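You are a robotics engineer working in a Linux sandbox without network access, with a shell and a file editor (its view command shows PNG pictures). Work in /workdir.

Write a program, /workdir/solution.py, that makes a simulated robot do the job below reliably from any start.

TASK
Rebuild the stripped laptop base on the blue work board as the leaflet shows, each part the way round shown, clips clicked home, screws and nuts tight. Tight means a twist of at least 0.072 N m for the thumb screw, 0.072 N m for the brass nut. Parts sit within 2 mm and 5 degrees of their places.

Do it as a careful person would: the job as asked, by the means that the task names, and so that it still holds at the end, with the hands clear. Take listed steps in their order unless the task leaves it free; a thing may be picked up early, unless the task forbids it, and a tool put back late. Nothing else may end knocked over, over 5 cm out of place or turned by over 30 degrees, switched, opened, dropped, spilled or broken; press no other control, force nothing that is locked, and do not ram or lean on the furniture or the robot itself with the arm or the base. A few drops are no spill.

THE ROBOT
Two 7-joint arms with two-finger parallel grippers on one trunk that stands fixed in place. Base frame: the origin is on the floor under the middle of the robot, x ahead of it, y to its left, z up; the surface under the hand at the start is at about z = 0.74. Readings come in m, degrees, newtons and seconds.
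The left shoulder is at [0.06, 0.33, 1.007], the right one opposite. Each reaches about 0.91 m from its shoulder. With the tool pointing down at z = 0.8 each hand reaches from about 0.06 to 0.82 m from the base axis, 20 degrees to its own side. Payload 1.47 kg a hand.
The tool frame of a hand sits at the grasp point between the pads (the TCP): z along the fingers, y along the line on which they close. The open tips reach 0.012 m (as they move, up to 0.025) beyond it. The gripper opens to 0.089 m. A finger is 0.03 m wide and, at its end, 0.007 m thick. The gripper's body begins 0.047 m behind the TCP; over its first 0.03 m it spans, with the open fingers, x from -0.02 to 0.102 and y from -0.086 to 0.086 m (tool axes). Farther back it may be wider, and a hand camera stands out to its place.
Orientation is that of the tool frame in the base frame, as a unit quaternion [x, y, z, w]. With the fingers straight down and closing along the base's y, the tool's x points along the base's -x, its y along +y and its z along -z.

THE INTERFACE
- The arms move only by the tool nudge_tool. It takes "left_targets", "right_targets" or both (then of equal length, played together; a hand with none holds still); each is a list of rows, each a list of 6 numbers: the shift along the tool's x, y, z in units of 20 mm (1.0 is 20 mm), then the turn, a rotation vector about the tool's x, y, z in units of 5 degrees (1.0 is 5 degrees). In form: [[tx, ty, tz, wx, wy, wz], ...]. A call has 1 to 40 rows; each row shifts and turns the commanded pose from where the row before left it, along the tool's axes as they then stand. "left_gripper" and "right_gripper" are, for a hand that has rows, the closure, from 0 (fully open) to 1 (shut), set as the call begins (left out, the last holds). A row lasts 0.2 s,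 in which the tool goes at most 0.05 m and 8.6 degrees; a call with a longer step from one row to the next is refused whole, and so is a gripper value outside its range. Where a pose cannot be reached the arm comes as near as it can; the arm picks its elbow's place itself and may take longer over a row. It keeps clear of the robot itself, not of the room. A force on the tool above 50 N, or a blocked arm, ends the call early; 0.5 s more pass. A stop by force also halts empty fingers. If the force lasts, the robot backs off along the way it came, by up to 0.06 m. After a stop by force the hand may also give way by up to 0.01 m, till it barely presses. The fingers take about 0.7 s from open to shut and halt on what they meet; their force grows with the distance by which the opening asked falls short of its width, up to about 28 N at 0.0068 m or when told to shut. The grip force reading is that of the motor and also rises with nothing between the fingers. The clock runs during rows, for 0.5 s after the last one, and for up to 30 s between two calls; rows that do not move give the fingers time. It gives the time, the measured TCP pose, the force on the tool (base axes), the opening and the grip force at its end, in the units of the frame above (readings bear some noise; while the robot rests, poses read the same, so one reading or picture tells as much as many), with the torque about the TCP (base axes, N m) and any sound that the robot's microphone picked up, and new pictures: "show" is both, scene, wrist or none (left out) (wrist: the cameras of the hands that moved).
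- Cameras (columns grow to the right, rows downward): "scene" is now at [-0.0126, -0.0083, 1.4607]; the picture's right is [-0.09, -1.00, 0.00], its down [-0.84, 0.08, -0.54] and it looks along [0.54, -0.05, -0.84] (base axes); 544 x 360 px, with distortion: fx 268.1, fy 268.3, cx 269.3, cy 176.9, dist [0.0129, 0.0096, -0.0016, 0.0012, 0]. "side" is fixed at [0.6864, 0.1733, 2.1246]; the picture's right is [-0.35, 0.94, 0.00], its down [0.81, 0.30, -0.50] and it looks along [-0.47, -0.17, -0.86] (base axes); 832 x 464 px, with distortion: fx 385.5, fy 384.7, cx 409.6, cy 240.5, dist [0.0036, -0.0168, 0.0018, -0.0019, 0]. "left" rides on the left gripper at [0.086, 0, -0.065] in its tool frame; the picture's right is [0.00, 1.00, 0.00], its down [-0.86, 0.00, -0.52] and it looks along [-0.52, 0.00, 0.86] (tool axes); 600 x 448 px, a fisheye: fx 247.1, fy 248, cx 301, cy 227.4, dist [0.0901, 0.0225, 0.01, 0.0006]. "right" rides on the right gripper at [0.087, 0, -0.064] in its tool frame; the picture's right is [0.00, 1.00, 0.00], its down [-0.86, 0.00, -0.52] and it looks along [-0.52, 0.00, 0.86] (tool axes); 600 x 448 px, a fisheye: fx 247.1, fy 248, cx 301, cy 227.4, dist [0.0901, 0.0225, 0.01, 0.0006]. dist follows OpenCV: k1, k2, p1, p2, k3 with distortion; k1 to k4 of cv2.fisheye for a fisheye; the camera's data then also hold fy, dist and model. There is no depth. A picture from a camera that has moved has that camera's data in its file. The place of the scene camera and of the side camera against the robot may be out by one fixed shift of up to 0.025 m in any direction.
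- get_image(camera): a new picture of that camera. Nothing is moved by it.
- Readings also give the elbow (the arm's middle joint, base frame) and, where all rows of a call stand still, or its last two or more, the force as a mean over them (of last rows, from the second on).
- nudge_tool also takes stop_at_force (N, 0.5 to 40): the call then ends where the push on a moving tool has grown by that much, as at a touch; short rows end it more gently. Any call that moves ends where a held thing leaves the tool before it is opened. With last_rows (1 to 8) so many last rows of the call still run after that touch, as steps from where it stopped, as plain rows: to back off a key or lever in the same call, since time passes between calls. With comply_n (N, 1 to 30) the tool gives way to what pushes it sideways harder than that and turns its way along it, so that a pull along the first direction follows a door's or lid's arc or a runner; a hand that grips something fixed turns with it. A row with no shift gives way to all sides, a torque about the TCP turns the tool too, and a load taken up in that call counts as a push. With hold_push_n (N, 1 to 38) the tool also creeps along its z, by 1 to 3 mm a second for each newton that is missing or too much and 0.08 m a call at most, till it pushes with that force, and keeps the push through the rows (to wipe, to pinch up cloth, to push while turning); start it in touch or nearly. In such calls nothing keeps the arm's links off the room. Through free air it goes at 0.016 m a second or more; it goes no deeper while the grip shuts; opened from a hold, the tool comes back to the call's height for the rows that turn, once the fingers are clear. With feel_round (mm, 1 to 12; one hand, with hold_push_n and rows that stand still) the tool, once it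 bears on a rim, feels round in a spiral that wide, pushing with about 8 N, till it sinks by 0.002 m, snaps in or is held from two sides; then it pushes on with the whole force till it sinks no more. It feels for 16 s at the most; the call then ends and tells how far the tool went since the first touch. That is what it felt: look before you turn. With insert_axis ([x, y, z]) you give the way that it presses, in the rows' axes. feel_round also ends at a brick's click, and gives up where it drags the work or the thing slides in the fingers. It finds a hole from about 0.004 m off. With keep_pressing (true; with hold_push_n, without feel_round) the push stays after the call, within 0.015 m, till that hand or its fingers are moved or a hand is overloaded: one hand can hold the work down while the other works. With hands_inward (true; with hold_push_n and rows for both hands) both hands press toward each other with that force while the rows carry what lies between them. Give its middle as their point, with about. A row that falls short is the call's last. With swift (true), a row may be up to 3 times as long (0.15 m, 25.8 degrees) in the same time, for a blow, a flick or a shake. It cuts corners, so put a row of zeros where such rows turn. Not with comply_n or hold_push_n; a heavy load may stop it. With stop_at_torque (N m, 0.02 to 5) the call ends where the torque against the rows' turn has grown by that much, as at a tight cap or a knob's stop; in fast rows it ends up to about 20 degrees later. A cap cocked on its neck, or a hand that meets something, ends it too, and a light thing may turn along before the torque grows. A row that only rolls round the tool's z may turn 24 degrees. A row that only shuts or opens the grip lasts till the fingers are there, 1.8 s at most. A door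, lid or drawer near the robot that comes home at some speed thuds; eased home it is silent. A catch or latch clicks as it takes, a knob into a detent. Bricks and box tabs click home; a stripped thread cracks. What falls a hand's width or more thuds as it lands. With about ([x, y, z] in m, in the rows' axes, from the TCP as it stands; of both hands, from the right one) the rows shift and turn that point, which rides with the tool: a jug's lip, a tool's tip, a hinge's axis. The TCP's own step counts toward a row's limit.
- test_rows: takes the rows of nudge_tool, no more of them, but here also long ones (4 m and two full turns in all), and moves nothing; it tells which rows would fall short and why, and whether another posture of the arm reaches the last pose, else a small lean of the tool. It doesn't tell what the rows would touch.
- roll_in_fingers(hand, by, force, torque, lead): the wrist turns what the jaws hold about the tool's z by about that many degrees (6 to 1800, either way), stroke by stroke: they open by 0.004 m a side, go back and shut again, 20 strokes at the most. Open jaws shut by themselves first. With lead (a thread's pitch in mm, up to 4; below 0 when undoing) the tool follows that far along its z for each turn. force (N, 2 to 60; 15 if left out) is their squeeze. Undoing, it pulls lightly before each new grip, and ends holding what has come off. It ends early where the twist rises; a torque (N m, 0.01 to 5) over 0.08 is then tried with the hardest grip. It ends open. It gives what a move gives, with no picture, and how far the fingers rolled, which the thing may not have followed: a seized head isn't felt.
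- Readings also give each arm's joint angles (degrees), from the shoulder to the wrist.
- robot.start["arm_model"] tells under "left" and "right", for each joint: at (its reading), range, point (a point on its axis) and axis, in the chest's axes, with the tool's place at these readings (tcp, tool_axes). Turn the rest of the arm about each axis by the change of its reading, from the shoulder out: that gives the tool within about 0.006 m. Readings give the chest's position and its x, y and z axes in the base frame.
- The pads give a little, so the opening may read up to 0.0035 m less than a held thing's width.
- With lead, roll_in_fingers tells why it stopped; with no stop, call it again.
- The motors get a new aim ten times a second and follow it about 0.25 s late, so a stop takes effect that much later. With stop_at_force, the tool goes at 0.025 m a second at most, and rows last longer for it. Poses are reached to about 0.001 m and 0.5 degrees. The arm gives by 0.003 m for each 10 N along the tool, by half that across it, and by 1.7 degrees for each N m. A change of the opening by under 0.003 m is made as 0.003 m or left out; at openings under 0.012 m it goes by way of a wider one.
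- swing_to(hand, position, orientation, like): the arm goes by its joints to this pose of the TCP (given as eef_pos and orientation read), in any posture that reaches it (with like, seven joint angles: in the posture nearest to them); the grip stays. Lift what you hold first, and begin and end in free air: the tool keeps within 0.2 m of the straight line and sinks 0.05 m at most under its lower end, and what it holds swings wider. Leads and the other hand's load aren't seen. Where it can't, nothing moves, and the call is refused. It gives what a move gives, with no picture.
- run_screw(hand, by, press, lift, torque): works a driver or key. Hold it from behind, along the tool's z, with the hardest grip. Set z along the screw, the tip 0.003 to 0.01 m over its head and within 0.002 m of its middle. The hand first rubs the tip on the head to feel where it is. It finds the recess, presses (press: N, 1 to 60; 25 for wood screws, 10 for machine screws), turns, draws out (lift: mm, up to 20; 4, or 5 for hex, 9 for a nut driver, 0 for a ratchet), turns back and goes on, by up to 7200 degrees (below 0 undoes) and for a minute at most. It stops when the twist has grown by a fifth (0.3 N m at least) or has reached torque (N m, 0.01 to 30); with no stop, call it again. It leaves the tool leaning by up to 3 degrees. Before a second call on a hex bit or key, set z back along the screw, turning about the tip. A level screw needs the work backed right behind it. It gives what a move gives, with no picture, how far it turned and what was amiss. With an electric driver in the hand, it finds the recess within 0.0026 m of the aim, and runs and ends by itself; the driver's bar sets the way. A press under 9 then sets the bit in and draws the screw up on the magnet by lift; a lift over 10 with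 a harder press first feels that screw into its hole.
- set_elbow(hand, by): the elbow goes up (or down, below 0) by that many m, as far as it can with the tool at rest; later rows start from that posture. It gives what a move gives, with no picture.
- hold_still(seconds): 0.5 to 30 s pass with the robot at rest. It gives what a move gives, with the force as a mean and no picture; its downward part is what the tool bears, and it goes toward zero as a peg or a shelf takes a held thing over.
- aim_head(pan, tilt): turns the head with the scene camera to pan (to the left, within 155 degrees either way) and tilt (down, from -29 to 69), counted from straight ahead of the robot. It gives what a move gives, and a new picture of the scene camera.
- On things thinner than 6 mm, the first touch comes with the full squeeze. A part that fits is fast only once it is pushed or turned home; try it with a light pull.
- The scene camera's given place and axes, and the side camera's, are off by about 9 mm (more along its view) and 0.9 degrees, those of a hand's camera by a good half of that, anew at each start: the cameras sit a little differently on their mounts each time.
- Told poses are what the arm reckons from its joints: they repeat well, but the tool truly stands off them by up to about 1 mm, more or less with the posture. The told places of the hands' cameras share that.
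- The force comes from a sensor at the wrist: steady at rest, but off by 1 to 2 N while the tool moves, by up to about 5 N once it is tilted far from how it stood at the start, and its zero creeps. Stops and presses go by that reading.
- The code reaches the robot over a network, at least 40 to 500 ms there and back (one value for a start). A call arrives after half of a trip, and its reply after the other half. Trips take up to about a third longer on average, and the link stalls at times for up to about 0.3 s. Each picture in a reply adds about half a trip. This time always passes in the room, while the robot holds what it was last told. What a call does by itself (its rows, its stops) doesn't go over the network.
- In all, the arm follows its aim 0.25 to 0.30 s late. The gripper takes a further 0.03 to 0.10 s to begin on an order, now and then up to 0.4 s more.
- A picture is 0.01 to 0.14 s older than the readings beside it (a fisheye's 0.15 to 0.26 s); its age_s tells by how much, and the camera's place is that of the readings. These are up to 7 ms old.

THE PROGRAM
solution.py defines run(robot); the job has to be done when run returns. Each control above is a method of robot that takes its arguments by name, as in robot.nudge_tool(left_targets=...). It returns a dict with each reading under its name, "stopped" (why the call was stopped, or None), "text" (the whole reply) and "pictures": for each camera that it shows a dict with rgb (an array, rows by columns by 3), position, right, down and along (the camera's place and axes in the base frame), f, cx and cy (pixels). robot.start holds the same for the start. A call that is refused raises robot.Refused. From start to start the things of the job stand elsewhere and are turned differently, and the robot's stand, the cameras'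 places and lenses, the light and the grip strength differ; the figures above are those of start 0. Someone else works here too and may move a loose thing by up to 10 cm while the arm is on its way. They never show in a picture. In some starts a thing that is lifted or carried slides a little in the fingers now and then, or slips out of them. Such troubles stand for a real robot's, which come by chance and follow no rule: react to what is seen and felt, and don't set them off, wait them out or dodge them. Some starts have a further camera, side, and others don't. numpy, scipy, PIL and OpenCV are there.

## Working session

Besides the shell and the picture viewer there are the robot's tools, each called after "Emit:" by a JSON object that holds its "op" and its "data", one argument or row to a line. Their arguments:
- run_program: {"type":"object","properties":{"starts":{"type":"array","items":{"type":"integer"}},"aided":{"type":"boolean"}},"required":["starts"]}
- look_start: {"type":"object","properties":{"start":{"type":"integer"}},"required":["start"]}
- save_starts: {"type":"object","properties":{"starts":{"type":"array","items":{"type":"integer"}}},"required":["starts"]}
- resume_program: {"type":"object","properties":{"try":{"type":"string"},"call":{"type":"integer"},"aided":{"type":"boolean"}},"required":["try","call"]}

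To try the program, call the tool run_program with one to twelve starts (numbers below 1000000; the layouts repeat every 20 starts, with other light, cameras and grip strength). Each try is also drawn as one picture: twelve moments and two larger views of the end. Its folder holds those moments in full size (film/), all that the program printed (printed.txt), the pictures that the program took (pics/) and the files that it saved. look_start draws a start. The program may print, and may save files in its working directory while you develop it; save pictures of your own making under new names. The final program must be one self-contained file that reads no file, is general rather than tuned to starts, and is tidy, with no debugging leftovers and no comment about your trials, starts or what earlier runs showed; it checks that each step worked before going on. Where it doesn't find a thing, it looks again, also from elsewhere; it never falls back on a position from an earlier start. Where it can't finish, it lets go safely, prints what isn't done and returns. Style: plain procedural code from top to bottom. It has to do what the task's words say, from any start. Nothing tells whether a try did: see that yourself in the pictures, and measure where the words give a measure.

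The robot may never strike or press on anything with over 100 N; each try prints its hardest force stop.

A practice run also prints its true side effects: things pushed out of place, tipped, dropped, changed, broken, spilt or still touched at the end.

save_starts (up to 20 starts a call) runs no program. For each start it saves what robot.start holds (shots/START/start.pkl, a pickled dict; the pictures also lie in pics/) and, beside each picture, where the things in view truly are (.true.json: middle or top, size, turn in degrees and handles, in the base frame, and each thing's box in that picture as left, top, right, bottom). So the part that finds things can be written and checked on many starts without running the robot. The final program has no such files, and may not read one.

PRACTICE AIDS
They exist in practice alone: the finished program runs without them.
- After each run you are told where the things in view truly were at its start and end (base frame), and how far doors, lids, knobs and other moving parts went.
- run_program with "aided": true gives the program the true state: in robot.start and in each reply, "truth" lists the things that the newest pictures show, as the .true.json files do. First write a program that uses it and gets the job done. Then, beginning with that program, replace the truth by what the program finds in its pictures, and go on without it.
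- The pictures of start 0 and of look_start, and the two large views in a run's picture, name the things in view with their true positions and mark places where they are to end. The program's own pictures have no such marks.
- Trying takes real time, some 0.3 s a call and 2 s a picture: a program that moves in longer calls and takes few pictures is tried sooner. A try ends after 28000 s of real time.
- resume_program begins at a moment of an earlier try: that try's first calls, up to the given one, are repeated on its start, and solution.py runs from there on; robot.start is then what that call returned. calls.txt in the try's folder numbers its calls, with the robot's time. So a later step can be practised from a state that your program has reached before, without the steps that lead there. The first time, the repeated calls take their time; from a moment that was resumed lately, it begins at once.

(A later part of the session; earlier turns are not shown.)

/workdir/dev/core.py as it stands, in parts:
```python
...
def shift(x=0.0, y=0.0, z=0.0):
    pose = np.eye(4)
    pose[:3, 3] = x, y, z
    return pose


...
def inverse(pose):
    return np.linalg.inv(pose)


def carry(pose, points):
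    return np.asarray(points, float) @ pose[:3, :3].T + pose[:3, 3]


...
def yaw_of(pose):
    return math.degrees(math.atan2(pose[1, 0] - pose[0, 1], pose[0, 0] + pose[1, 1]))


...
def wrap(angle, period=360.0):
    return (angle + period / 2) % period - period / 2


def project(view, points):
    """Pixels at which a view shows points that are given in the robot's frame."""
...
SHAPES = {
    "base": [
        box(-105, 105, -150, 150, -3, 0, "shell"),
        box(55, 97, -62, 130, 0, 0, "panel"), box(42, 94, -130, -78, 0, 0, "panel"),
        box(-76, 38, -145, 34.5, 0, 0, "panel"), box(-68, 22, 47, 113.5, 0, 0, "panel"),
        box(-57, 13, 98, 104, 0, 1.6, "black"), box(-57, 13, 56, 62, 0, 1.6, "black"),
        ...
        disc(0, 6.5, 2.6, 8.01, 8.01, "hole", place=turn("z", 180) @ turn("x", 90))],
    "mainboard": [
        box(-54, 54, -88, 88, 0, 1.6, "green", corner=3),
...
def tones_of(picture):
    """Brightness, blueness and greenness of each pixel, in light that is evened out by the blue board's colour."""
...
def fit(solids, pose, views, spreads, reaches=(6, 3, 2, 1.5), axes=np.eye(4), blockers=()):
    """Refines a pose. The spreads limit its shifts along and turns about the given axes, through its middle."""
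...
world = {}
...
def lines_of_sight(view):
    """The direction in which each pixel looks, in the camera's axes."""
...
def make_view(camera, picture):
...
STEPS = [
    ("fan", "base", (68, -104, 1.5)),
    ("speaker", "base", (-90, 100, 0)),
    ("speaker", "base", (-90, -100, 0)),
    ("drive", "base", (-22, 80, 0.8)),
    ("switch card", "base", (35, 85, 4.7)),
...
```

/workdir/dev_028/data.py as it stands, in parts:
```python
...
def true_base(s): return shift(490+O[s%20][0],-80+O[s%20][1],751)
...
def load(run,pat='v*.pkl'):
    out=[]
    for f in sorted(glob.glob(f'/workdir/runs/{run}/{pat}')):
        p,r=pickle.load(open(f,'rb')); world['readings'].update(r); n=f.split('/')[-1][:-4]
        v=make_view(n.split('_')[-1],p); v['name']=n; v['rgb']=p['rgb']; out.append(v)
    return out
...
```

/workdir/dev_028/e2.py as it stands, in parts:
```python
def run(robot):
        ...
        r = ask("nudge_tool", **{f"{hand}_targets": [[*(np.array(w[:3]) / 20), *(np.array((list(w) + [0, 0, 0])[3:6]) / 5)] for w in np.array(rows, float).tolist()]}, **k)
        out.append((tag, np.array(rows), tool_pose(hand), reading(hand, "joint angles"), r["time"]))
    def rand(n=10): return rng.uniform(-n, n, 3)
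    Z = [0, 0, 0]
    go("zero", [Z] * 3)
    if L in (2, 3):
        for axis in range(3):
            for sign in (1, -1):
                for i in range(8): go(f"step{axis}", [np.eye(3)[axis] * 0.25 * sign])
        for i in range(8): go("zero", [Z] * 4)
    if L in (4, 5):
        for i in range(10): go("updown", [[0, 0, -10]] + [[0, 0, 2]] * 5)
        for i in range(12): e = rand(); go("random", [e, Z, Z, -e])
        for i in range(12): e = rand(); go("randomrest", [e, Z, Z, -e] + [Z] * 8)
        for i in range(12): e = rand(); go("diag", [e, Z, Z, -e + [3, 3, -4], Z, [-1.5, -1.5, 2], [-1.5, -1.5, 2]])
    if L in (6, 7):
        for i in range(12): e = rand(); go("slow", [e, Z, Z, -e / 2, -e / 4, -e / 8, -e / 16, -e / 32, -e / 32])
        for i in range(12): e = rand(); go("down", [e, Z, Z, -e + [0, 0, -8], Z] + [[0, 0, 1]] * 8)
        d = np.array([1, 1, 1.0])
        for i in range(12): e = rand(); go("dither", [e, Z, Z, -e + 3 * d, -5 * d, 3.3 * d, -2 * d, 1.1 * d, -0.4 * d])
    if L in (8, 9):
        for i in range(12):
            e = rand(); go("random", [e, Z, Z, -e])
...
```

```bash
cd /workdir/dev; sed -n 100,152p p3_fit.py; sed -n 35,96p p5_look.py; sed -n 393,476p p5_look.py; cat p6_calib.py
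```

```text
    totals = np.take_along_axis(edges["strengths"], columns, 1).sum(0)
    return offsets[:, np.argmax(totals * (1 - 0.1 * np.sum(shifts ** 2, 1) / reach ** 2))]


def adjust(scene, spreads, reaches, searches=True):
    """Least squares on edges. scene(values) lists (solids, pose, view, blockers); spreads are the values' priors.

    Returns the values and the share of outline points that ended on an edge of the picture."""
    spreads = np.array(spreads, float)
    values, agreement = np.zeros(len(spreads)), 0.0
    for stage, reach in enumerate(reaches):
        found = []
        for number, (solids, pose, view, blockers) in enumerate(scene(values)):
            edges = edge_strengths(solids, pose, view, reach + 1, blockers)
            if edges:
                rough = searches and stage == 0
                expected = common_offset(edges, reach) if rough else np.zeros(len(edges["points"]))
                offsets, weights = edge_offsets(edges, expected, min(reach, 2.5) if rough else reach)
                found.append((number, edges, offsets, weights))
        if not found:
            return values, 0.0

        def misses(trial):
            placed = scene(trial)
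            return np.concatenate([np.sum((project(placed[n][2], carry(placed[n][1], e["points"])) - e["pixels"]) * e["normals"], 1) - o
                                   for n, e, o, _ in found])

        weights = np.concatenate([w for *_, w in found])
        errors = misses(values)
        rates = np.array([(misses(values + 0.01 * step) - errors) / 0.01 for step in np.eye(len(values))]).T
        change = np.zeros(len(values))
        for softness in np.geomspace(reach, max(0.4, reach / 4), 5):
            trust = 2 * weights / (1 + ((errors + rates @ change) / softness) ** 2)
            change = -np.linalg.solve((rates.T * trust) @ rates + np.diag(spreads ** -2), (rates.T * trust) @ errors + values / spreads ** 2)
        values = values + change
        agreement = float(np.mean(np.minimum(weights / 0.15, 1) * np.exp(-(errors + rates @ change) ** 2)))
    return values, agreement


def fit(solids, pose, views, spreads, reaches=(6, 3, 2, 1.5), axes=np.eye(4), blockers=()):
    """Refines a pose. The spreads limit its shifts along and turns about the given axes, through its middle."""
    corners = np.concatenate([s["corners"] for s in solids])
    pivot = shift(*carry(pose, corners.mean(0)))
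    pivot[:3, :3] = axes[:3, :3]
    local = inverse(pivot) @ pose

    def moved(values):
        return pivot @ shift(*values[:3]) @ spin(values[3:]) @ local

    values, agreement = adjust(lambda v: [(solids, moved(v), view, blockers) for view in views], spreads, reaches)
    return moved(values), agreement




def make_view(camera, picture):
    view = {key: picture[key] for key in ("f", "fy", "cx", "cy", "dist", "model")}
    view.update(camera=camera, pose=shift(*1000 * np.array(picture["position"])), blockers=[], picture=picture["rgb"].astype(np.float32))
    view["pose"][:3, :3] = np.array([picture["right"], picture["down"], picture["along"]]).T
    view["tones"] = tones_of(view["picture"])
    if camera in HANDS:
        view["tool"] = tool_pose(camera)
        view["pose"] = view["tool"] @ world["mounts"].setdefault(camera, inverse(view["tool"]) @ view["pose"])
        view["blockers"] = [(fingers(gap_of(camera), 0.6), view["tool"])]
    if camera not in world["rays"]:
        world["rays"][camera] = lines_of_sight(view)
    return view


def look(camera):
    return make_view(camera, ask("get_image", camera=camera)["pictures"][camera])


def level_of_board():
    return world["board"]["pose"][2, 3] - 3


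def heights_under(points, things):
    """The top of the table, the board or whichever of these things stands under each point."""
    tops = np.full(len(points), level_of_board() - 8)
    eye = points.mean(0) + [0, 0, 1e5]
    for thing in [world["board"], *things]:
        back = inverse(thing["pose"])
        shares = cast(solids_of(thing), carry(back, eye), carry(back, points))[1]
        hit = np.isfinite(shares)
        tops[hit] = np.maximum(tops[hit], eye[2] + shares[hit] * (points[hit, 2] - eye[2]))
    return tops


def terrain(things, points, margins):
    """For each margin, a function that gives the highest top that near to very many points, among the given ones, at once.

    With a margin below 0 it gives the lowest top."""
    flat = points[..., :2].reshape(-1, 2)
    low, high = flat.min(0) - max(margins) - 3, flat.max(0) + max(margins) + 3
    step = max(0.7, math.sqrt(np.prod(high - low) / 1.2e5))
    grid = np.indices(np.ceil((high - low) / step).astype(int) + 1)
    tops = heights_under(np.c_[low + step * grid.reshape(2, -1).T, np.zeros(grid[0].size)], things).reshape(grid[0].shape)

    def lookup(margin):
        reach = cv2.getStructuringElement(cv2.MORPH_ELLIPSE, (2 * round(abs(margin) / step) + 1,) * 2)
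        image = cv2.dilate(tops, reach) if margin > 0 else cv2.erode(tops, reach)
        return lambda spots: image[tuple(np.clip(np.rint((spots[..., i] - low[i]) / step).astype(int), 0, image.shape[i] - 1) for i in (0, 1))]

    return [lookup(margin) for margin in margins]


def highest_near(points, things, margin):
    return terrain(things, points, [margin])[0](points)


def built():
    return [thing for thing in world["things"] if thing.get("fitted")]




def rated(name, pose, views, spreads, reaches):
    """Fits a thing to the views and rates the result."""
    pose, agreement = fit(shape_of(name, pose), pose, views, spreads, reaches, blockers=board_before(name, pose))
    rating = suitability(name, pose, views) + 4 * agreement
    if name in SMALL:
        rating -= 0.2 * np.clip(unrest(name, pose) - 1, 0, 6)
    if name in FALLEN_LIES and pose[2, 2] < -0.5:
        rating -= 0.4
    if name == "screw":
        rating += 2.5 * max(ribbing(pose, view) for view in views) - 1
    return {"name": name, "pose": pose, "rating": rating, "agreement": agreement, "fallen": False}


def sighting_of(name, pose, views):
    """Finds how high a thing lies on the first view's line of sight, and fits it from there."""
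    eye = views[0]["pose"][:3, 3] - middle_of(name, pose)
    reach = max(3.5, 2.5 * views[0]["f"] / np.linalg.norm(eye))
    spreads = [3, 3, 3, 6, 6, 6] if len(views) > 1 else [3, 3, 1, 3, 3, 6]
    if name in SMALL:
        drop = level_of_board() - corners_of(SHAPES[name], pose)[:, 2].min()
        rises = {round(rise) for rise in (drop, drop - 8, -clearances(name, pose, -2)[1].min(), 0)}
        lifts = [shift(*eye * rise / eye[2]) @ pose for rise in rises]
        pose = max(lifts, key=lambda lifted: suitability(name, lifted, views) - 0.2 * min(unrest(name, lifted), 7))
        spreads[2] /= 3
    elif len(views) > 1:
        lifts = [shift(*eye * rise / eye[2]) @ pose for rise in (0, -8, -4, 4, 8, 14)]
        pose = max(lifts, key=lambda lifted: suitability(name, lifted, views[1:]))
    return rated(name, pose, views, spreads, (reach, reach, 2.5, 1.5))


def find(name, views, centre, extent, level, count=4, variety=2):
    """Sightings of a thing, the best first."""
    poses = candidates(name, views, centre, extent, level, count, variety)
    return sorted((sighting_of(name, pose, best_views(name, pose, views, 3)) for pose in poses), key=rating_of, reverse=True)


def rating_of(sighting):
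    return sighting["rating"]


def agreement_with(name, pose, view):
    return fit(shape_of(name, pose), pose, [view], [0.3] * 6, (1.5,), blockers=board_before(name, pose))[1]


def laid_flat(name, pose):
    """The pose, turned about the thing's middle till the thing lies level."""
    up = pose[2, :3] * ([1, 1, 0] if name in ROUND and abs(pose[2, 2]) < 0.7 else np.abs(pose[2, :3]) == np.abs(pose[2, :3]).max())
    axis, middle = np.cross(pose[:3, :3] @ unit(up), [0, 0, 1]), middle_of(name, pose)
    return shift(*middle) @ spin(unit(axis) * math.degrees(math.asin(np.linalg.norm(axis)))) @ shift(*-middle) @ pose


def examine(thing, views):
    """The best sighting of a thing at about its last known place, with all the poses that look alike tried out.

    The view that is most nearly from above shows best which way a screw points."""
    name, known = thing["name"], thing["pose"]
    judges = [max(views, key=lambda view: unit(view["pose"][:3, 3] - known[:3, 3])[2])] if name == "screw" else views
    extent, count = ((22, 22), 3) if thing["fallen"] else ((14, 14), 2)
    poses = [known] + candidates(name, views[:1], middle_of(name, known)[:2], extent, corners_of(SHAPES[name], known)[:, 2].min(), count)
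    sightings = [sighting_of(name, pose, judges) for pose in poses]
    if thing["fallen"]:
        sightings += [rated(name, pose, judges, [3, 3, 3, 7, 7, 7], (6, 6, 2.5, 1.5)) for pose in tumbled(thing, views, 14)]
    best = max(sightings, key=rating_of)
    centre = shift(*SHAPES[name][0]["middle"])
    start = (laid_flat(name, best["pose"]) if name == "speaker" else best["pose"]) @ centre
    start = shift(*start[:3, 3]) if name in ROUND else start
    others = [sighting_of(name, start @ change @ inverse(centre), judges) for change in LOOKALIKES.get(name, [turn("z", 180)])]
    best = max([best] + others, key=rating_of)
    if len(judges) < len(views):
        best = sighting_of(name, best["pose"], views)
    level = rated(name, laid_flat(name, best["pose"]), views, [2, 2, 2 if len(views) > 1 else 0.5, 0.1, 0.1, 4], (3, 2, 1.5))
    note("examined", name, len(views), best["rating"], best["agreement"], best["pose"], "level", level["rating"], level["pose"], sorted([round(o["rating"], 1) for o in others])[-3:])
    if level["rating"] > best["rating"] - (1.5 if name == "cell" and unrest(name, level["pose"]) < 1 else 0.3):
        best = level
    if name in ROUND:
        pose = best["pose"] @ UPENDED[name] if best["pose"][2, 2] < -0.7 else best["pose"]
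        if reversed_in(name, pose, views) or name == "nut" and pose[2, 2] > 0.7 and (thing.get("upended") or shows_collar(pose, views)):
            pose = pose @ UPENDED[name]
        best["pose"] = frame(pose[:3, 3], pose[:3, 2], known[:3, 0] + 0.01 * known[:3, 1])
    return best


# ---------------------------------------------------------------- calibrating the hand cameras

def remounted(view, mount):
    return {**view, "pose": view["tool"] @ mount}


def solve_mount(views, base):
    """How a hand's camera really sits, and where the base lies, from views of the base at several wrist angles."""
    solids, mount, spreads = SHAPES["base"], world["mounts"][views[0]["camera"]], np.array([8, 8, 8, 1, 1, 1, 20, 20, 0.05, 0.1, 0.1, 5])
    marks = np.array([(60, 0, 0), (-60, 0, 0), (0, -120, 0), (0, 60, 0)])

    def changed(values):
        return mount @ shift(*values[:3]) @ spin(values[3:6]), base @ shift(*values[6:9]) @ spin(values[9:])

    def misses(values):
        trial, pose = changed(values)
        gaps = [carry(view["tool"] @ trial @ from_camera, marks) - carry(pose, marks) for view, from_camera in seen]
        return np.r_[np.ravel(gaps), values / spreads]

    def scene(values):
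        trial, pose = changed(values)
        return [(solids, pose, remounted(view, trial), ()) for view in views]

    for _ in range(2):
        seen = []
        for view in (remounted(view, mount) for view in views):
            guesses = [base] + candidates("base", [view], base[:2, 3], (30, 30), base[2, 3] - 3, 1)
            pose, agreement = max((fit(solids, guess, [view], [8, 8, 8, 1.5, 1.5, 2], (16, 8, 4, 2, 1.5)) for guess in guesses), key=lambda f: f[1])
            if agreement > 0.45:
                seen.append((view, inverse(view["pose"]) @ pose))
        mount, base = changed(least_squares(misses, np.zeros(12), loss="soft_l1", f_scale=0.5).x)
    values, agreement = adjust(scene, [3, 3, 3, 1, 1, 1, 3, 3, 0.01, 0.05, 0.05, 1], (3, 2, 1.5), False)
    return (*changed(values), agreement * len(seen) / len(views))
```

```bash
cd /workdir/dev; cat mk.sh; sed -n 1,18p p1_geom.py; grep -n "def note" -A6 core.py devhead.py | cut -c1-160 | head -20; grep -n "def true_base" -A6 data.py | cut -c1-200; grep -n "OFFS" data.py | cut -c1-300 | head -3; grep -n '"switch card"' -A4 p2_models.py | head -24 | cut -c1-220; ls ../runs | sed 's/_.*//' | uniq -c | tail -16 | tr '\n' ' '
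```

```text
cd /workdir/dev; cat p1_geom.py p2_models.py p2b_colour.py p2c_tones.py p3_fit.py p4_robot.py p5_look.py p5b_fallen.py p6_calib.py p7_plan.py p8_about.py p9_handle.py > core.py
"""Rebuilds the stripped laptop base, part by part, in the order of the leaflet."""
import functools
import itertools
import math
import re

import cv2
import numpy as np
from scipy.optimize import least_squares
from scipy.spatial.transform import Rotation

# Lengths are in mm and angles in degrees; metres appear only in the talk with the robot.
# A pose is a 4 x 4 matrix. A part's own frame has its origin under the part's middle and
# the axes that the laptop base has when the part is fitted: x to the back, y to the left.


# ---------------------------------------------------------------- poses and cameras

devhead.py:9:def note(*items):
devhead.py-10-    with open("log.txt", "a") as f: f.write(f"{DEV['calls']:4d} p{DEV['pics']:03d} {world['readings']['time']:6.1f} " + " ".join(show(x) for x in 
devhead.py-11-_ask = ask
devhead.py-12-def ask(control, **arguments):
devhead.py-13-    DEV["calls"] += 1
devhead.py-14-    if time.time() - DEV["t0"] > LIMIT: note("TIME LIMIT"); raise TimeoutError("dev time limit")
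devhead.py-15-    reply = _ask(control, **arguments)
7:def true_base(s): return shift(490+O[s%20][0],-80+O[s%20][1],751)
8-def begin(start):
9-    world.clear(); world.update(readings=dict(start),mounts={},rays={},aims={},failed=[],upset=False,snapped=False,slipped=set(),unreached=[])
10-def load(run,pat='v*.pkl'):
11-    out=[]
12-    for f in sorted(glob.glob(f'/workdir/runs/{run}/{pat}')):
13-        p,r=pickle.load(open(f,'rb')); world['readings'].update(r); n=f.split('/')[-1][:-4]
111:    "switch card": [
112-        box(-8, 8, -18, 18, 0, 2, "orange", corner=2),
113-        box(-7, 7, -7, 7, 2, 9, "steel"),
114-        disc(0, 0, 4, 9, 9, "black"),
115-        *holes([(0, 13), (0, -13)], 1.75, 2)],
--
189:    "speaker": [OVERTURNED], "switch card": [OVERTURNED, turn("y", 97)], "port card": [OVERTURNED, turn("x", -90)],
190-    "processor": [OVERTURNED], "memory": [OVERTURNED], "radio card": [OVERTURNED],
191-}
192-
193-ROUND = ("screw", "nut", "cell")
--
197:PERIODS = {"switch card": 180, "foam": 180, "sticker": 180}
198-
199-# Turns after which a thing looks much the same, so that they have to be tried out.
200-QUARTERS = [turn("z", angle) for angle in (90, 180, 270)]
201-LOOKALIKES = {
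202:    "fan": QUARTERS, "processor": QUARTERS, "radio card": QUARTERS, "switch card": [], "cell": [],
203-    "heat sink": [spin([8, 0, 0]), spin([-8, 0, 0]), spin([0, 8, 0]), spin([0, -8, 0])],
204-    "speaker": [turn("y", angle) for angle in (0, 25, -25, 90, -90, 180)] + [shift(0, 0, -8.5) @ turn("y", 180)],
205-    "jack": [spin(vector) for vector in Rotation.create_group("O").as_rotvec(degrees=True)],
206-    "screw": [turn("z", angle) @ turn("y", 90) for angle in range(0, 360, 30)] + [turn("x", 180)],
      8 009       7 010      11 011       6 012      12 013      12 014      12 015      12 016      12 017      12 018      12 023       1 024       1 025       1 026       1 027      12 028 
```

```bash
cd /workdir/dev; sh mk.sh; cat > drift.py <<'E'
import sys,json,glob,os
import core; from core import *
core.note=lambda *a:None
import data
def view_of(f):
    j=json.load(open(f)); j['rgb']=cv2.imread(f[:-5]+'.png')[...,::-1]
    v=make_view('cam',j) if False else None
    cam=f.split('_')[-1][:-5]
    view={k:j[k] for k in ("f","fy","cx","cy","dist","model")}
    view.update(camera=cam,pose=shift(*1000*np.array(j['position'])),blockers=[],picture=j['rgb'].astype(np.float32))
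    view['pose'][:3,:3]=np.array([j['right'],j['down'],j['along']]).T
    view['tones']=tones_of(view['picture'])
    if cam not in world['rays']: world['rays'][cam]=lines_of_sight(view)
    return view
def overviews(d):
    out=[]
    for f in sorted(glob.glob(d+'/pics/*.json')):
        if '.true' in f or '/000_' in f: continue
        j=json.load(open(f))
        if 0.98<j['position'][2]<0.996 and j['along'][0]<-0.45 and abs(j['along'][1])<0.08: out.append(f)
    return out
if __name__=='__main__':
  for r in sys.argv[1:]:
    d='/workdir/runs/'+r; s=int(r.split('start')[1]); world.update(rays={})
    base=data.true_base(s); print(r)
    rows={i:[] for i in range(8)}; names=[]
    for f in overviews(d):
        v=view_of(f); names.append(os.path.basename(f)[:5])
        b=fit(SHAPES['base'],base,[v],[9,9,9,1.5,1.5,2],(16,8,4,2,1.5))[0]
        for i,st in enumerate(STEPS[:8]):
            p,a=fit(SHAPES[st[0]],b@shift(*st[2]),[v],[2,2,.01,.01,.01,2],(5,3,2,1.5))
            e=inverse(b@shift(*st[2]))@p
            rows[i].append(f'{e[0,3]:4.1f},{e[1,3]:4.1f}' if a>0.3 else '    -    ')
    print(' '*6,' '.join(f'{n:9s}' for n in names[5:16]+names[-1:]))
    for i in (1,3,4,5,6): print(f'{STEPS[i][0][:6]:6s}',' '.join(rows[i][5:16]+rows[i][-1:]))
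E
time python drift.py 028_start315 028_start300
```

```text
028_start315
       287_l     309_l     331_l     353_l     376_r     443_r     545_r     567_r     589_r     636_r     681_r     802_r    
speake  0.7, 0.6  0.9, 0.5  0.7, 0.6  0.7, 0.6  0.9, 0.5  0.6, 0.1  0.9,-0.0  0.9, 0.1  0.7, 0.1  0.8, 0.1  0.5, 0.1  0.9,-0.1
drive   0.0, 0.2  0.2, 0.3  0.2, 0.4  0.1, 0.3  0.1, 0.3  0.2, 0.3  0.2, 0.1  0.1, 0.2  0.2, 0.2  0.0, 0.3  0.2, 0.3  0.2, 0.2
switch     -      0.4, 0.5  0.5, 0.4  0.4, 0.3  0.3, 0.5  0.1,-3.1  0.2,-3.2  0.2,-3.1  0.3,-3.2  0.2,-3.0  0.2,-3.1  0.2,-3.1
port c     -         -      0.4,-0.0  0.4,-0.0  0.6, 0.1  0.1, 0.2  0.3,-0.1  0.4, 0.1  0.3, 0.1  0.3, 0.1  0.3, 0.1  0.2,-0.1
jack    0.2, 1.9 -0.1, 2.1  0.3, 2.0 -0.3, 0.2 -0.4, 0.2 -0.2, 0.1  0.2, 0.0 -0.8, 0.1 -0.3, 0.1  0.2, 0.2  0.0, 0.2  0.1, 0.2
028_start300
       190_l     213_l     238_l     262_r     413_r     486_r     615_l     724_r     746_r     767_r     814_r     961_r    
speake  0.4, 0.3  0.4, 0.5  0.3, 0.5     -         -         -     -0.5, 0.8     -         -         -         -         -    
drive   0.0, 0.4  0.1, 0.5  0.1, 0.5 -1.6, 5.7 -2.0, 6.0 -2.4, 5.8 -0.2, 0.8 -1.7, 6.0 -2.0, 5.0 -1.6, 5.6 -1.5, 6.1 -1.6, 6.6
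switch  0.4, 0.0  0.5, 0.0  0.5, 0.1  0.4, 4.8  0.2, 5.2 -0.1, 5.5  0.5,-0.1  0.3, 5.0  0.3, 4.3  0.8, 4.4  0.9, 4.8  0.4, 5.2
port c     -      0.2, 0.1  0.3, 0.1     -         -         -     -0.3, 0.5     -         -         -         -         -    
jack   -0.2, 2.0  0.1, 2.1 -0.1, 0.3     -         -         -     -0.4, 0.4     -     -0.7, 7.8  0.2, 7.6  0.1, 7.4     -    
real	0m8.790s
user	0m12.821s
sys	0m0.184s
```

```bash
cd /workdir/dev; python - <<'E'
s=open('drift.py').read()
s=s.replace("b=fit(SHAPES['base'],base,[v],[9,9,9,1.5,1.5,2],(16,8,4,2,1.5))[0]",
"""cam=v['camera']
        if cam not in good:
            good[cam]=max((fit(SHAPES['base'],shift(x,y,0)@base,[v],[9,9,9,1.5,1.5,2],(8,4,2,1.5)) for x in (-7,0,7) for y in (-7,0,7)),key=lambda f:f[1])[0]
        b=fit(SHAPES['base'],good[cam],[v],[3,3,1,.3,.3,1],(4,2,1.5))[0]""")
s=s.replace("rows={i:[] for i in range(8)}; names=[]","rows={i:[] for i in range(8)}; names=[]; good={}")
s=s.replace("rows[i].append(f'{e[0,3]:4.1f},{e[1,3]:4.1f}' if a>0.3 else '    -    ')","rows[i].append((e[0,3],e[1,3],wrap(yaw_of(e)),a))")
s=s[:s.index("    print(' '*6")]+"""    out=''
    for i in range(8):
        R=np.array(rows[i]); late=R[-8:]
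        jumps=[(names[k],np.round(R[k,:2]-R[k-1,:2],1).tolist()) for k in range(i+3,len(R)) if R[k,3]>.3 and R[k-1,3]>.3 and np.hypot(*(R[k,:2]-R[k-1,:2]))>1.0]
        out+=f' {STEPS[i][0][:3]} {np.hypot(late[:,0],late[:,1]).max():.1f}/{np.abs(late[:,2]).max():.0f}/{late[:,3].min():.1f}'+(str(jumps) if jumps else '')
    print(r,len(names),out,flush=True)
"""
s=s.replace("base=data.true_base(s); print(r)","base=data.true_base(s)")
open('drift.py','w').write(s)
E
(python drift.py $(cd ../runs; ls -d 028*) > /tmp/d1.txt 2>&1 &  python drift.py $(cd ../runs; ls -d 023*) > /tmp/d2.txt 2>&1; wait); cat /tmp/d1.txt /tmp/d2.txt | cut -c1-330
```

```text
028_start300 21  fan 4.0/0/0.4[('262_r', [-1.4, -3.4]), ('413_r', [0.5, -0.9]), ('615_l', [1.1, 4.9]), ('724_r', [-1.0, -4.8]), ('909_l', [0.8, 4.3]), ('936_r', [-0.7, -4.2])] spe 2.2/1/0.6[('262_r', [0.1, 1.9]), ('413_r', [-1.1, -0.8]), ('615_l', [1.4, -1.5]), ('724_r', [-0.9, 1.2]), ('909_l', [1.2, -1.2]), ('936_r', [-1.0, 1.3
028_start302 20  fan 1.0/1/0.7 spe 0.7/1/0.6 spe 1.1/2/0.5 dri 0.8/0/0.8 swi 0.4/0/0.8 por 0.4/0/0.7 jac 0.4/0/0.6 mai 0.3/0/0.4
028_start304 22  fan 1.3/0/0.6 spe 1.2/1/0.5[('225_l', [-1.1, -0.0])] spe 0.9/1/0.5[('180_l', [1.0, 0.2])] dri 0.9/0/0.8 swi 0.7/1/0.7 por 1.5/2/0.7[('457_r', [-0.0, 1.1])] jac 0.5/0/0.5 mai 0.3/0/0.4
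028_start306 21  fan 0.8/0/0.6 spe 2.0/1/0.5[('595_l', [-0.2, 1.5]), ('725_r', [0.3, -1.6]), ('751_l', [-0.4, 1.5]), ('828_r', [0.2, -1.5])] spe 1.8/1/0.5[('595_l', [-2.3, -0.7]), ('725_r', [2.0, 0.6]), ('751_l', [-2.0, -0.9]), ('828_r', [2.1, 0.7])] dri 1.7/1/0.8[('595_l', [0.1, 1.5]), ('725_r', [0.1, -1.4]), ('751_l', [-0.3, 1
028_start307 19  fan 1.0/0/0.6 spe 0.9/1/0.6 spe 0.9/1/0.5 dri 0.7/0/0.7 swi 0.4/0/0.8 por 0.7/0/0.7 jac 0.4/1/0.6 mai 0.2/0/0.4
028_start308 19  fan 0.9/0/0.5 spe 1.1/1/0.5 spe 0.6/1/0.5 dri 0.6/1/0.8 swi 0.6/0/0.8 por 0.5/0/0.7 jac 0.4/1/0.5 mai 0.5/0/0.4
028_start309 19  fan 0.9/0/0.6 spe 0.7/1/0.5 spe 0.5/1/0.5 dri 0.8/0/0.8 swi 0.3/1/0.8 por 0.4/0/0.7 jac 0.6/1/0.6 mai 0.6/0/0.4
028_start311 20  fan 1.2/0/0.6 spe 1.0/1/0.5 spe 0.8/1/0.5 dri 0.6/0/0.7 swi 0.8/0/0.7 por 0.6/0/0.7[('676_l', [-1.0, -0.2])] jac 0.5/1/0.6 mai 0.4/0/0.4
028_start312 20  fan 1.0/0/0.6 spe 1.1/1/0.6 spe 1.0/1/0.5 dri 0.7/0/0.8 swi 0.6/0/0.8 por 0.8/0/0.7 jac 0.4/0/0.6 mai 0.2/0/0.4
028_start315 21  fan 0.8/0/0.6 spe 1.1/1/0.6 spe 0.8/1/0.6 dri 0.6/0/0.8 swi 3.2/0/0.7[('443_r', [-0.1, -3.6])] por 0.4/0/0.7 jac 0.5/1/0.6 mai 0.3/0/0.4
028_start318 21  fan 0.8/0/0.6 spe 1.5/1/0.6 spe 1.1/1/0.6[('553_l', [-2.0, -0.7]), ('576_r', [1.6, 0.6]), ('698_l', [-1.7, -0.6])] dri 0.9/0/0.8 swi 0.8/0/0.8 por 1.1/0/0.7 jac 0.8/1/0.6 mai 0.8/0/0.4
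028_start319 21  fan 1.0/0/0.7 spe 1.2/1/0.6 spe 0.9/1/0.5 dri 0.8/0/0.8 swi 0.7/0/0.8 por 0.6/0/0.7 jac 0.5/0/0.6 mai 0.1/0/0.4
Traceback (most recent call last):
  File "/workdir/dev/drift.py", line 41, in <module>
    out+=f' {STEPS[i][0][:3]} {np.hypot(late[:,0],late[:,1]).max():.1f}/{np.abs(late[:,2]).max():.0f}/{late[:,3].min():.1f}'+(str(jumps) if jumps else '')
                                        ~~~~^^^^^
IndexError: too many indices for array: array is 1-dimensional, but 2 were indexed
```

```bash
cd /workdir/dev; cat > ends.py <<'E'
import sys; sys.path.insert(0,'/workdir/dev')
from drift import *
import crop
def sheet(runs,out):
    tiles=[]
    for r in runs:
        d='/workdir/runs/'+r; s=int(r.split('start')[1]); world.update(rays={})
        f=overviews(d)[-1]; v=view_of(f); base=data.true_base(s)
        b=max((fit(SHAPES['base'],shift(x,y,0)@base,[v],[9,9,9,1.5,1.5,2],(8,4,2,1.5)) for x in (-10,-5,0,5,10) for y in (-10,-5,0,5,10)),key=lambda f:f[1])[0]
        m=fit(SHAPES['mainboard'],b@shift(*STEPS[7][2]),[v],[1,1,.01,.01,.01,1],(3,2,1.5))[0]
        line=f'{r} {os.path.basename(f)[:5]}'
        for st in STEPS[:18]:
            h=b if st[1]=='base' else m
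            if st[0]=='processor': continue
            p,a=fit(SHAPES[st[0]],h@shift(*st[2]),[v],[2,2,.01,.01,.01,2],(4,3,2,1.5))
            e=inverse(h@shift(*st[2]))@p
            line+=f' {st[0][:3]} {math.hypot(*e[:2,3]):.1f}/{a:.1f}'
        print(line,flush=True)
        px=2.0
        g=np.stack(np.meshgrid(np.arange(110,-110,-1/px),np.arange(155,-155,-1/px),[9.],indexing='ij'),-1)[:,:,0]
        uv=project(v,carry(b,g)).astype(np.float32)
        t=cv2.remap(v['picture'][...,::-1].astype(np.uint8),uv[...,0],uv[...,1],cv2.INTER_CUBIC)
        cv2.putText(t,str(s),(250,30),0,0.9,(0,0,255),2); tiles.append(t)
    while len(tiles)%2: tiles.append(tiles[0]*0)
    cv2.imwrite(out,np.vstack([np.hstack(tiles[i:i+2]) for i in range(0,len(tiles),2)]))
if __name__=='__main__': sheet(sys.argv[2:],sys.argv[1])
E
R=$(cd ../runs; ls -d 028*); (python ends.py /tmp/e1.png $(echo $R | cut -d' ' -f1-6) > /tmp/e1.txt & python ends.py /tmp/e2.png $(echo $R | cut -d' ' -f7-12) > /tmp/e2.txt; wait); cat /tmp/e1.txt /tmp/e2.txt
```

```text
028_start300 961_r fan 0.7/0.6 spe 6.5/0.6 spe 4.4/0.6 dri 3.8/0.7 swi 2.5/0.8 por 5.5/0.6 jac 4.0/0.6 mai 2.5/0.2 scr 4.5/0.7 scr 2.2/0.7 hea 0.4/0.4 nut 2.7/0.4 nut 1.1/0.7 mem 2.5/0.7 mem 2.6/0.6 cel 2.8/0.8 rad 1.9/0.7
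028_start302 790_r fan 2.2/0.6 spe 4.0/0.6 spe 5.7/0.5 dri 1.4/0.6 swi 0.2/0.7 por 2.6/0.6 jac 1.0/0.6 mai 2.4/0.2 scr 2.6/0.7 scr 1.8/0.7 hea 4.5/0.4 nut 2.5/0.4 nut 4.5/0.7 mem 1.1/0.7 mem 2.0/0.6 cel 5.9/0.8 rad 4.1/0.5
028_start304 884_l fan 1.3/0.6 spe 1.2/0.5 spe 0.6/0.5 dri 0.8/0.8 swi 0.8/0.8 por 1.2/0.7 jac 0.2/0.5 mai 0.2/0.4 scr 1.0/0.7 scr 0.8/0.7 hea 0.3/0.4 nut 0.5/0.5 nut 0.1/0.7 mem 0.4/0.7 mem 0.7/0.6 cel 0.1/0.7 rad 0.5/0.4
028_start306 828_r fan 0.8/0.6 spe 0.7/0.7 spe 0.7/0.7 dri 0.4/0.8 swi 0.2/0.9 por 0.1/0.7 jac 0.3/0.7 mai 0.1/0.5 scr 0.8/0.7 scr 0.6/0.7 hea 0.3/0.5 nut 0.2/0.6 nut 0.4/0.8 mem 0.2/0.8 mem 0.5/0.7 cel 0.4/0.7 rad 0.4/0.7
028_start307 835_r fan 1.0/0.7 spe 0.5/0.6 spe 0.5/0.5 dri 0.8/0.9 swi 0.3/0.8 por 0.4/0.7 jac 0.2/0.6 mai 0.0/0.4 scr 0.9/0.7 scr 0.7/0.7 hea 0.5/0.5 nut 0.3/0.6 nut 0.1/0.7 mem 0.3/0.8 mem 0.6/0.7 cel 0.1/0.7 rad 0.3/0.7
028_start308 763_r fan 0.2/0.5 spe 0.4/0.5 spe 1.3/0.5 dri 0.6/0.8 swi 0.6/0.8 por 0.4/0.7 jac 0.3/0.6 mai 0.6/0.3 scr 1.4/0.7 scr 0.8/0.7 hea 0.6/0.4 nut 0.2/0.4 nut 1.0/0.6 mem 0.5/0.7 mem 0.6/0.6 cel 0.9/0.7 rad 0.2/0.5
028_start309 870_r fan 0.7/0.6 spe 0.4/0.6 spe 0.4/0.6 dri 0.6/0.8 swi 0.3/0.9 por 0.3/0.7 jac 0.5/0.6 mai 0.4/0.4 scr 0.8/0.7 scr 0.9/0.7 hea 0.9/0.5 nut 0.1/0.4 nut 0.4/0.7 mem 0.3/0.7 mem 0.4/0.7 cel 0.2/0.7 rad 0.3/0.7
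028_start311 729_r fan 0.6/0.7 spe 0.6/0.6 spe 0.1/0.6 dri 0.5/0.8 swi 0.4/0.9 por 0.2/0.7 jac 0.5/0.7 mai 0.4/0.4 scr 1.2/0.7 scr 0.9/0.7 hea 0.6/0.5 nut 0.1/0.5 nut 0.6/0.7 mem 0.4/0.7 mem 0.5/0.7 cel 0.1/0.7 rad 0.4/0.7
028_start312 759_r fan 0.8/0.7 spe 1.0/0.6 spe 0.7/0.6 dri 0.5/0.8 swi 0.6/0.8 por 0.7/0.7 jac 0.3/0.6 mai 0.1/0.4 scr 0.6/0.7 scr 0.8/0.7 hea 0.4/0.5 nut 0.4/0.5 nut 0.5/0.7 mem 0.3/0.8 mem 0.2/0.7 cel 0.3/0.7 rad 0.6/0.6
028_start315 802_r fan 0.7/0.6 spe 0.8/0.7 spe 0.9/0.7 dri 0.3/0.8 swi 3.1/0.8 por 0.2/0.7 jac 0.2/0.6 mai 0.2/0.4 scr 0.8/0.6 scr 0.7/0.7 hea 0.7/0.5 nut 0.3/0.5 nut 0.6/0.6 mem 0.1/0.8 mem 0.3/0.7 cel 0.6/0.7 rad 0.5/0.7
028_start318 811_r fan 0.9/0.7 spe 0.9/0.6 spe 0.7/0.6 dri 0.5/0.8 swi 0.6/0.8 por 0.9/0.7 jac 0.3/0.7 mai 0.3/0.5 scr 2.5/0.5 scr 0.9/0.7 hea 1.0/0.6 nut 0.2/0.6 nut 0.5/0.8 mem 0.4/0.8 mem 0.5/0.7 cel 0.9/0.6 rad 0.5/0.7
028_start319 818_r fan 0.8/0.7 spe 1.0/0.6 spe 0.5/0.6 dri 0.8/0.9 swi 0.6/0.9 por 0.6/0.7 jac 0.4/0.7 mai 0.2/0.4 scr 1.0/0.7 scr 0.8/0.7 hea 0.7/0.5 nut 0.2/0.4 nut 0.4/0.8 mem 0.5/0.8 mem 0.4/0.8 cel 0.1/0.7 rad 0.2/0.7
```

View /tmp/e1.png

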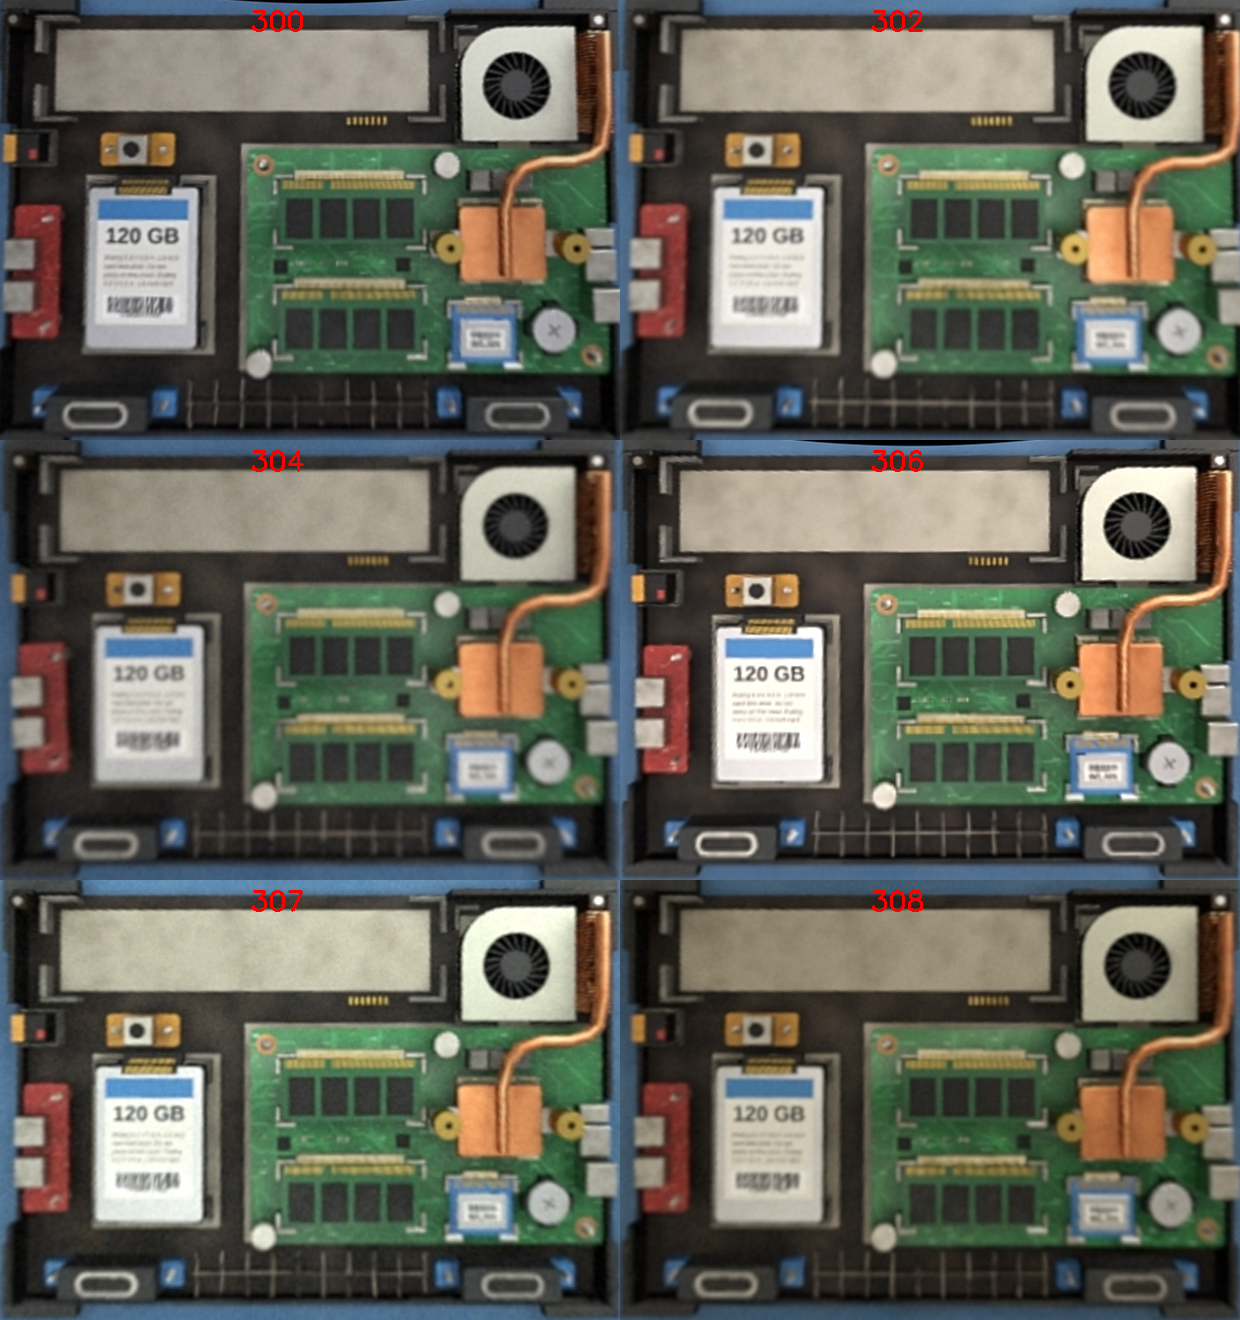

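View /tmp/e2.png

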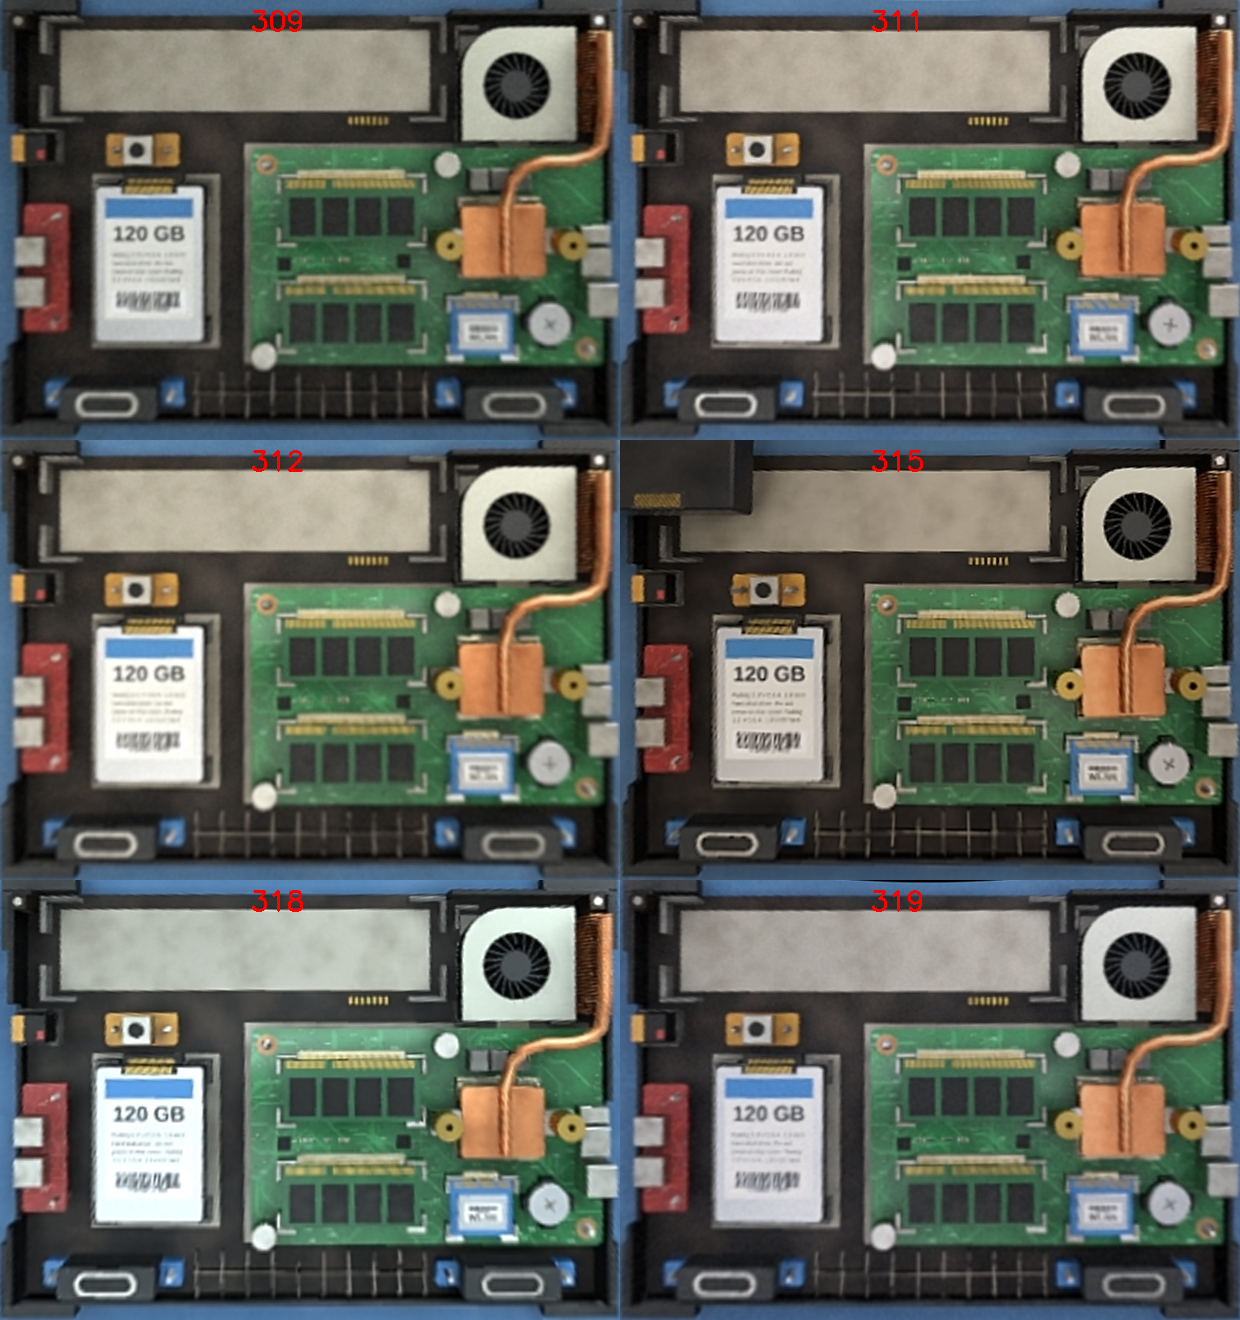

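```bash
cd /workdir/dev; ls ../runs/023_start25*/ | head -12; ls ../runs/023_start252/pics | wc -l; ls ../runs/018_start*/pics | wc -l; python - <<'E'
import sys,glob,json,os; sys.path.insert(0,'/workdir/dev')
import crop,numpy as np,cv2,data
T=[]
for d in sorted(glob.glob('/workdir/runs/028*')):
    s=int(d.split('start')[1]); b=data.true_base(s)[:3,3]/1000
    n=int(os.path.basename(sorted(glob.glob(d+'/pics/*.json'))[-1])[:3]) 
    j,im=crop.load(d,n); im=cv2.resize(im,(400,299),interpolation=cv2.INTER_AREA); cv2.putText(im,str(s),(5,25),0,0.8,(0,255,255),2); T.append(im)
cv2.imwrite('/tmp/b.png',np.vstack([np.hstack(T[i:i+4]) for i in (0,4,8)]))
E
```

```text
../runs/023_start250/:
calls.txt
film.png
log.txt
p001.pkl
p002.pkl
p003.pkl
p004.pkl
p005.pkl
p006.pkl
p007.pkl
p008.pkl
0
0ls: cannot access '../runs/023_start252/pics': No such file or directory
ls: cannot access '../runs/018_start*/pics': No such file or directory
```

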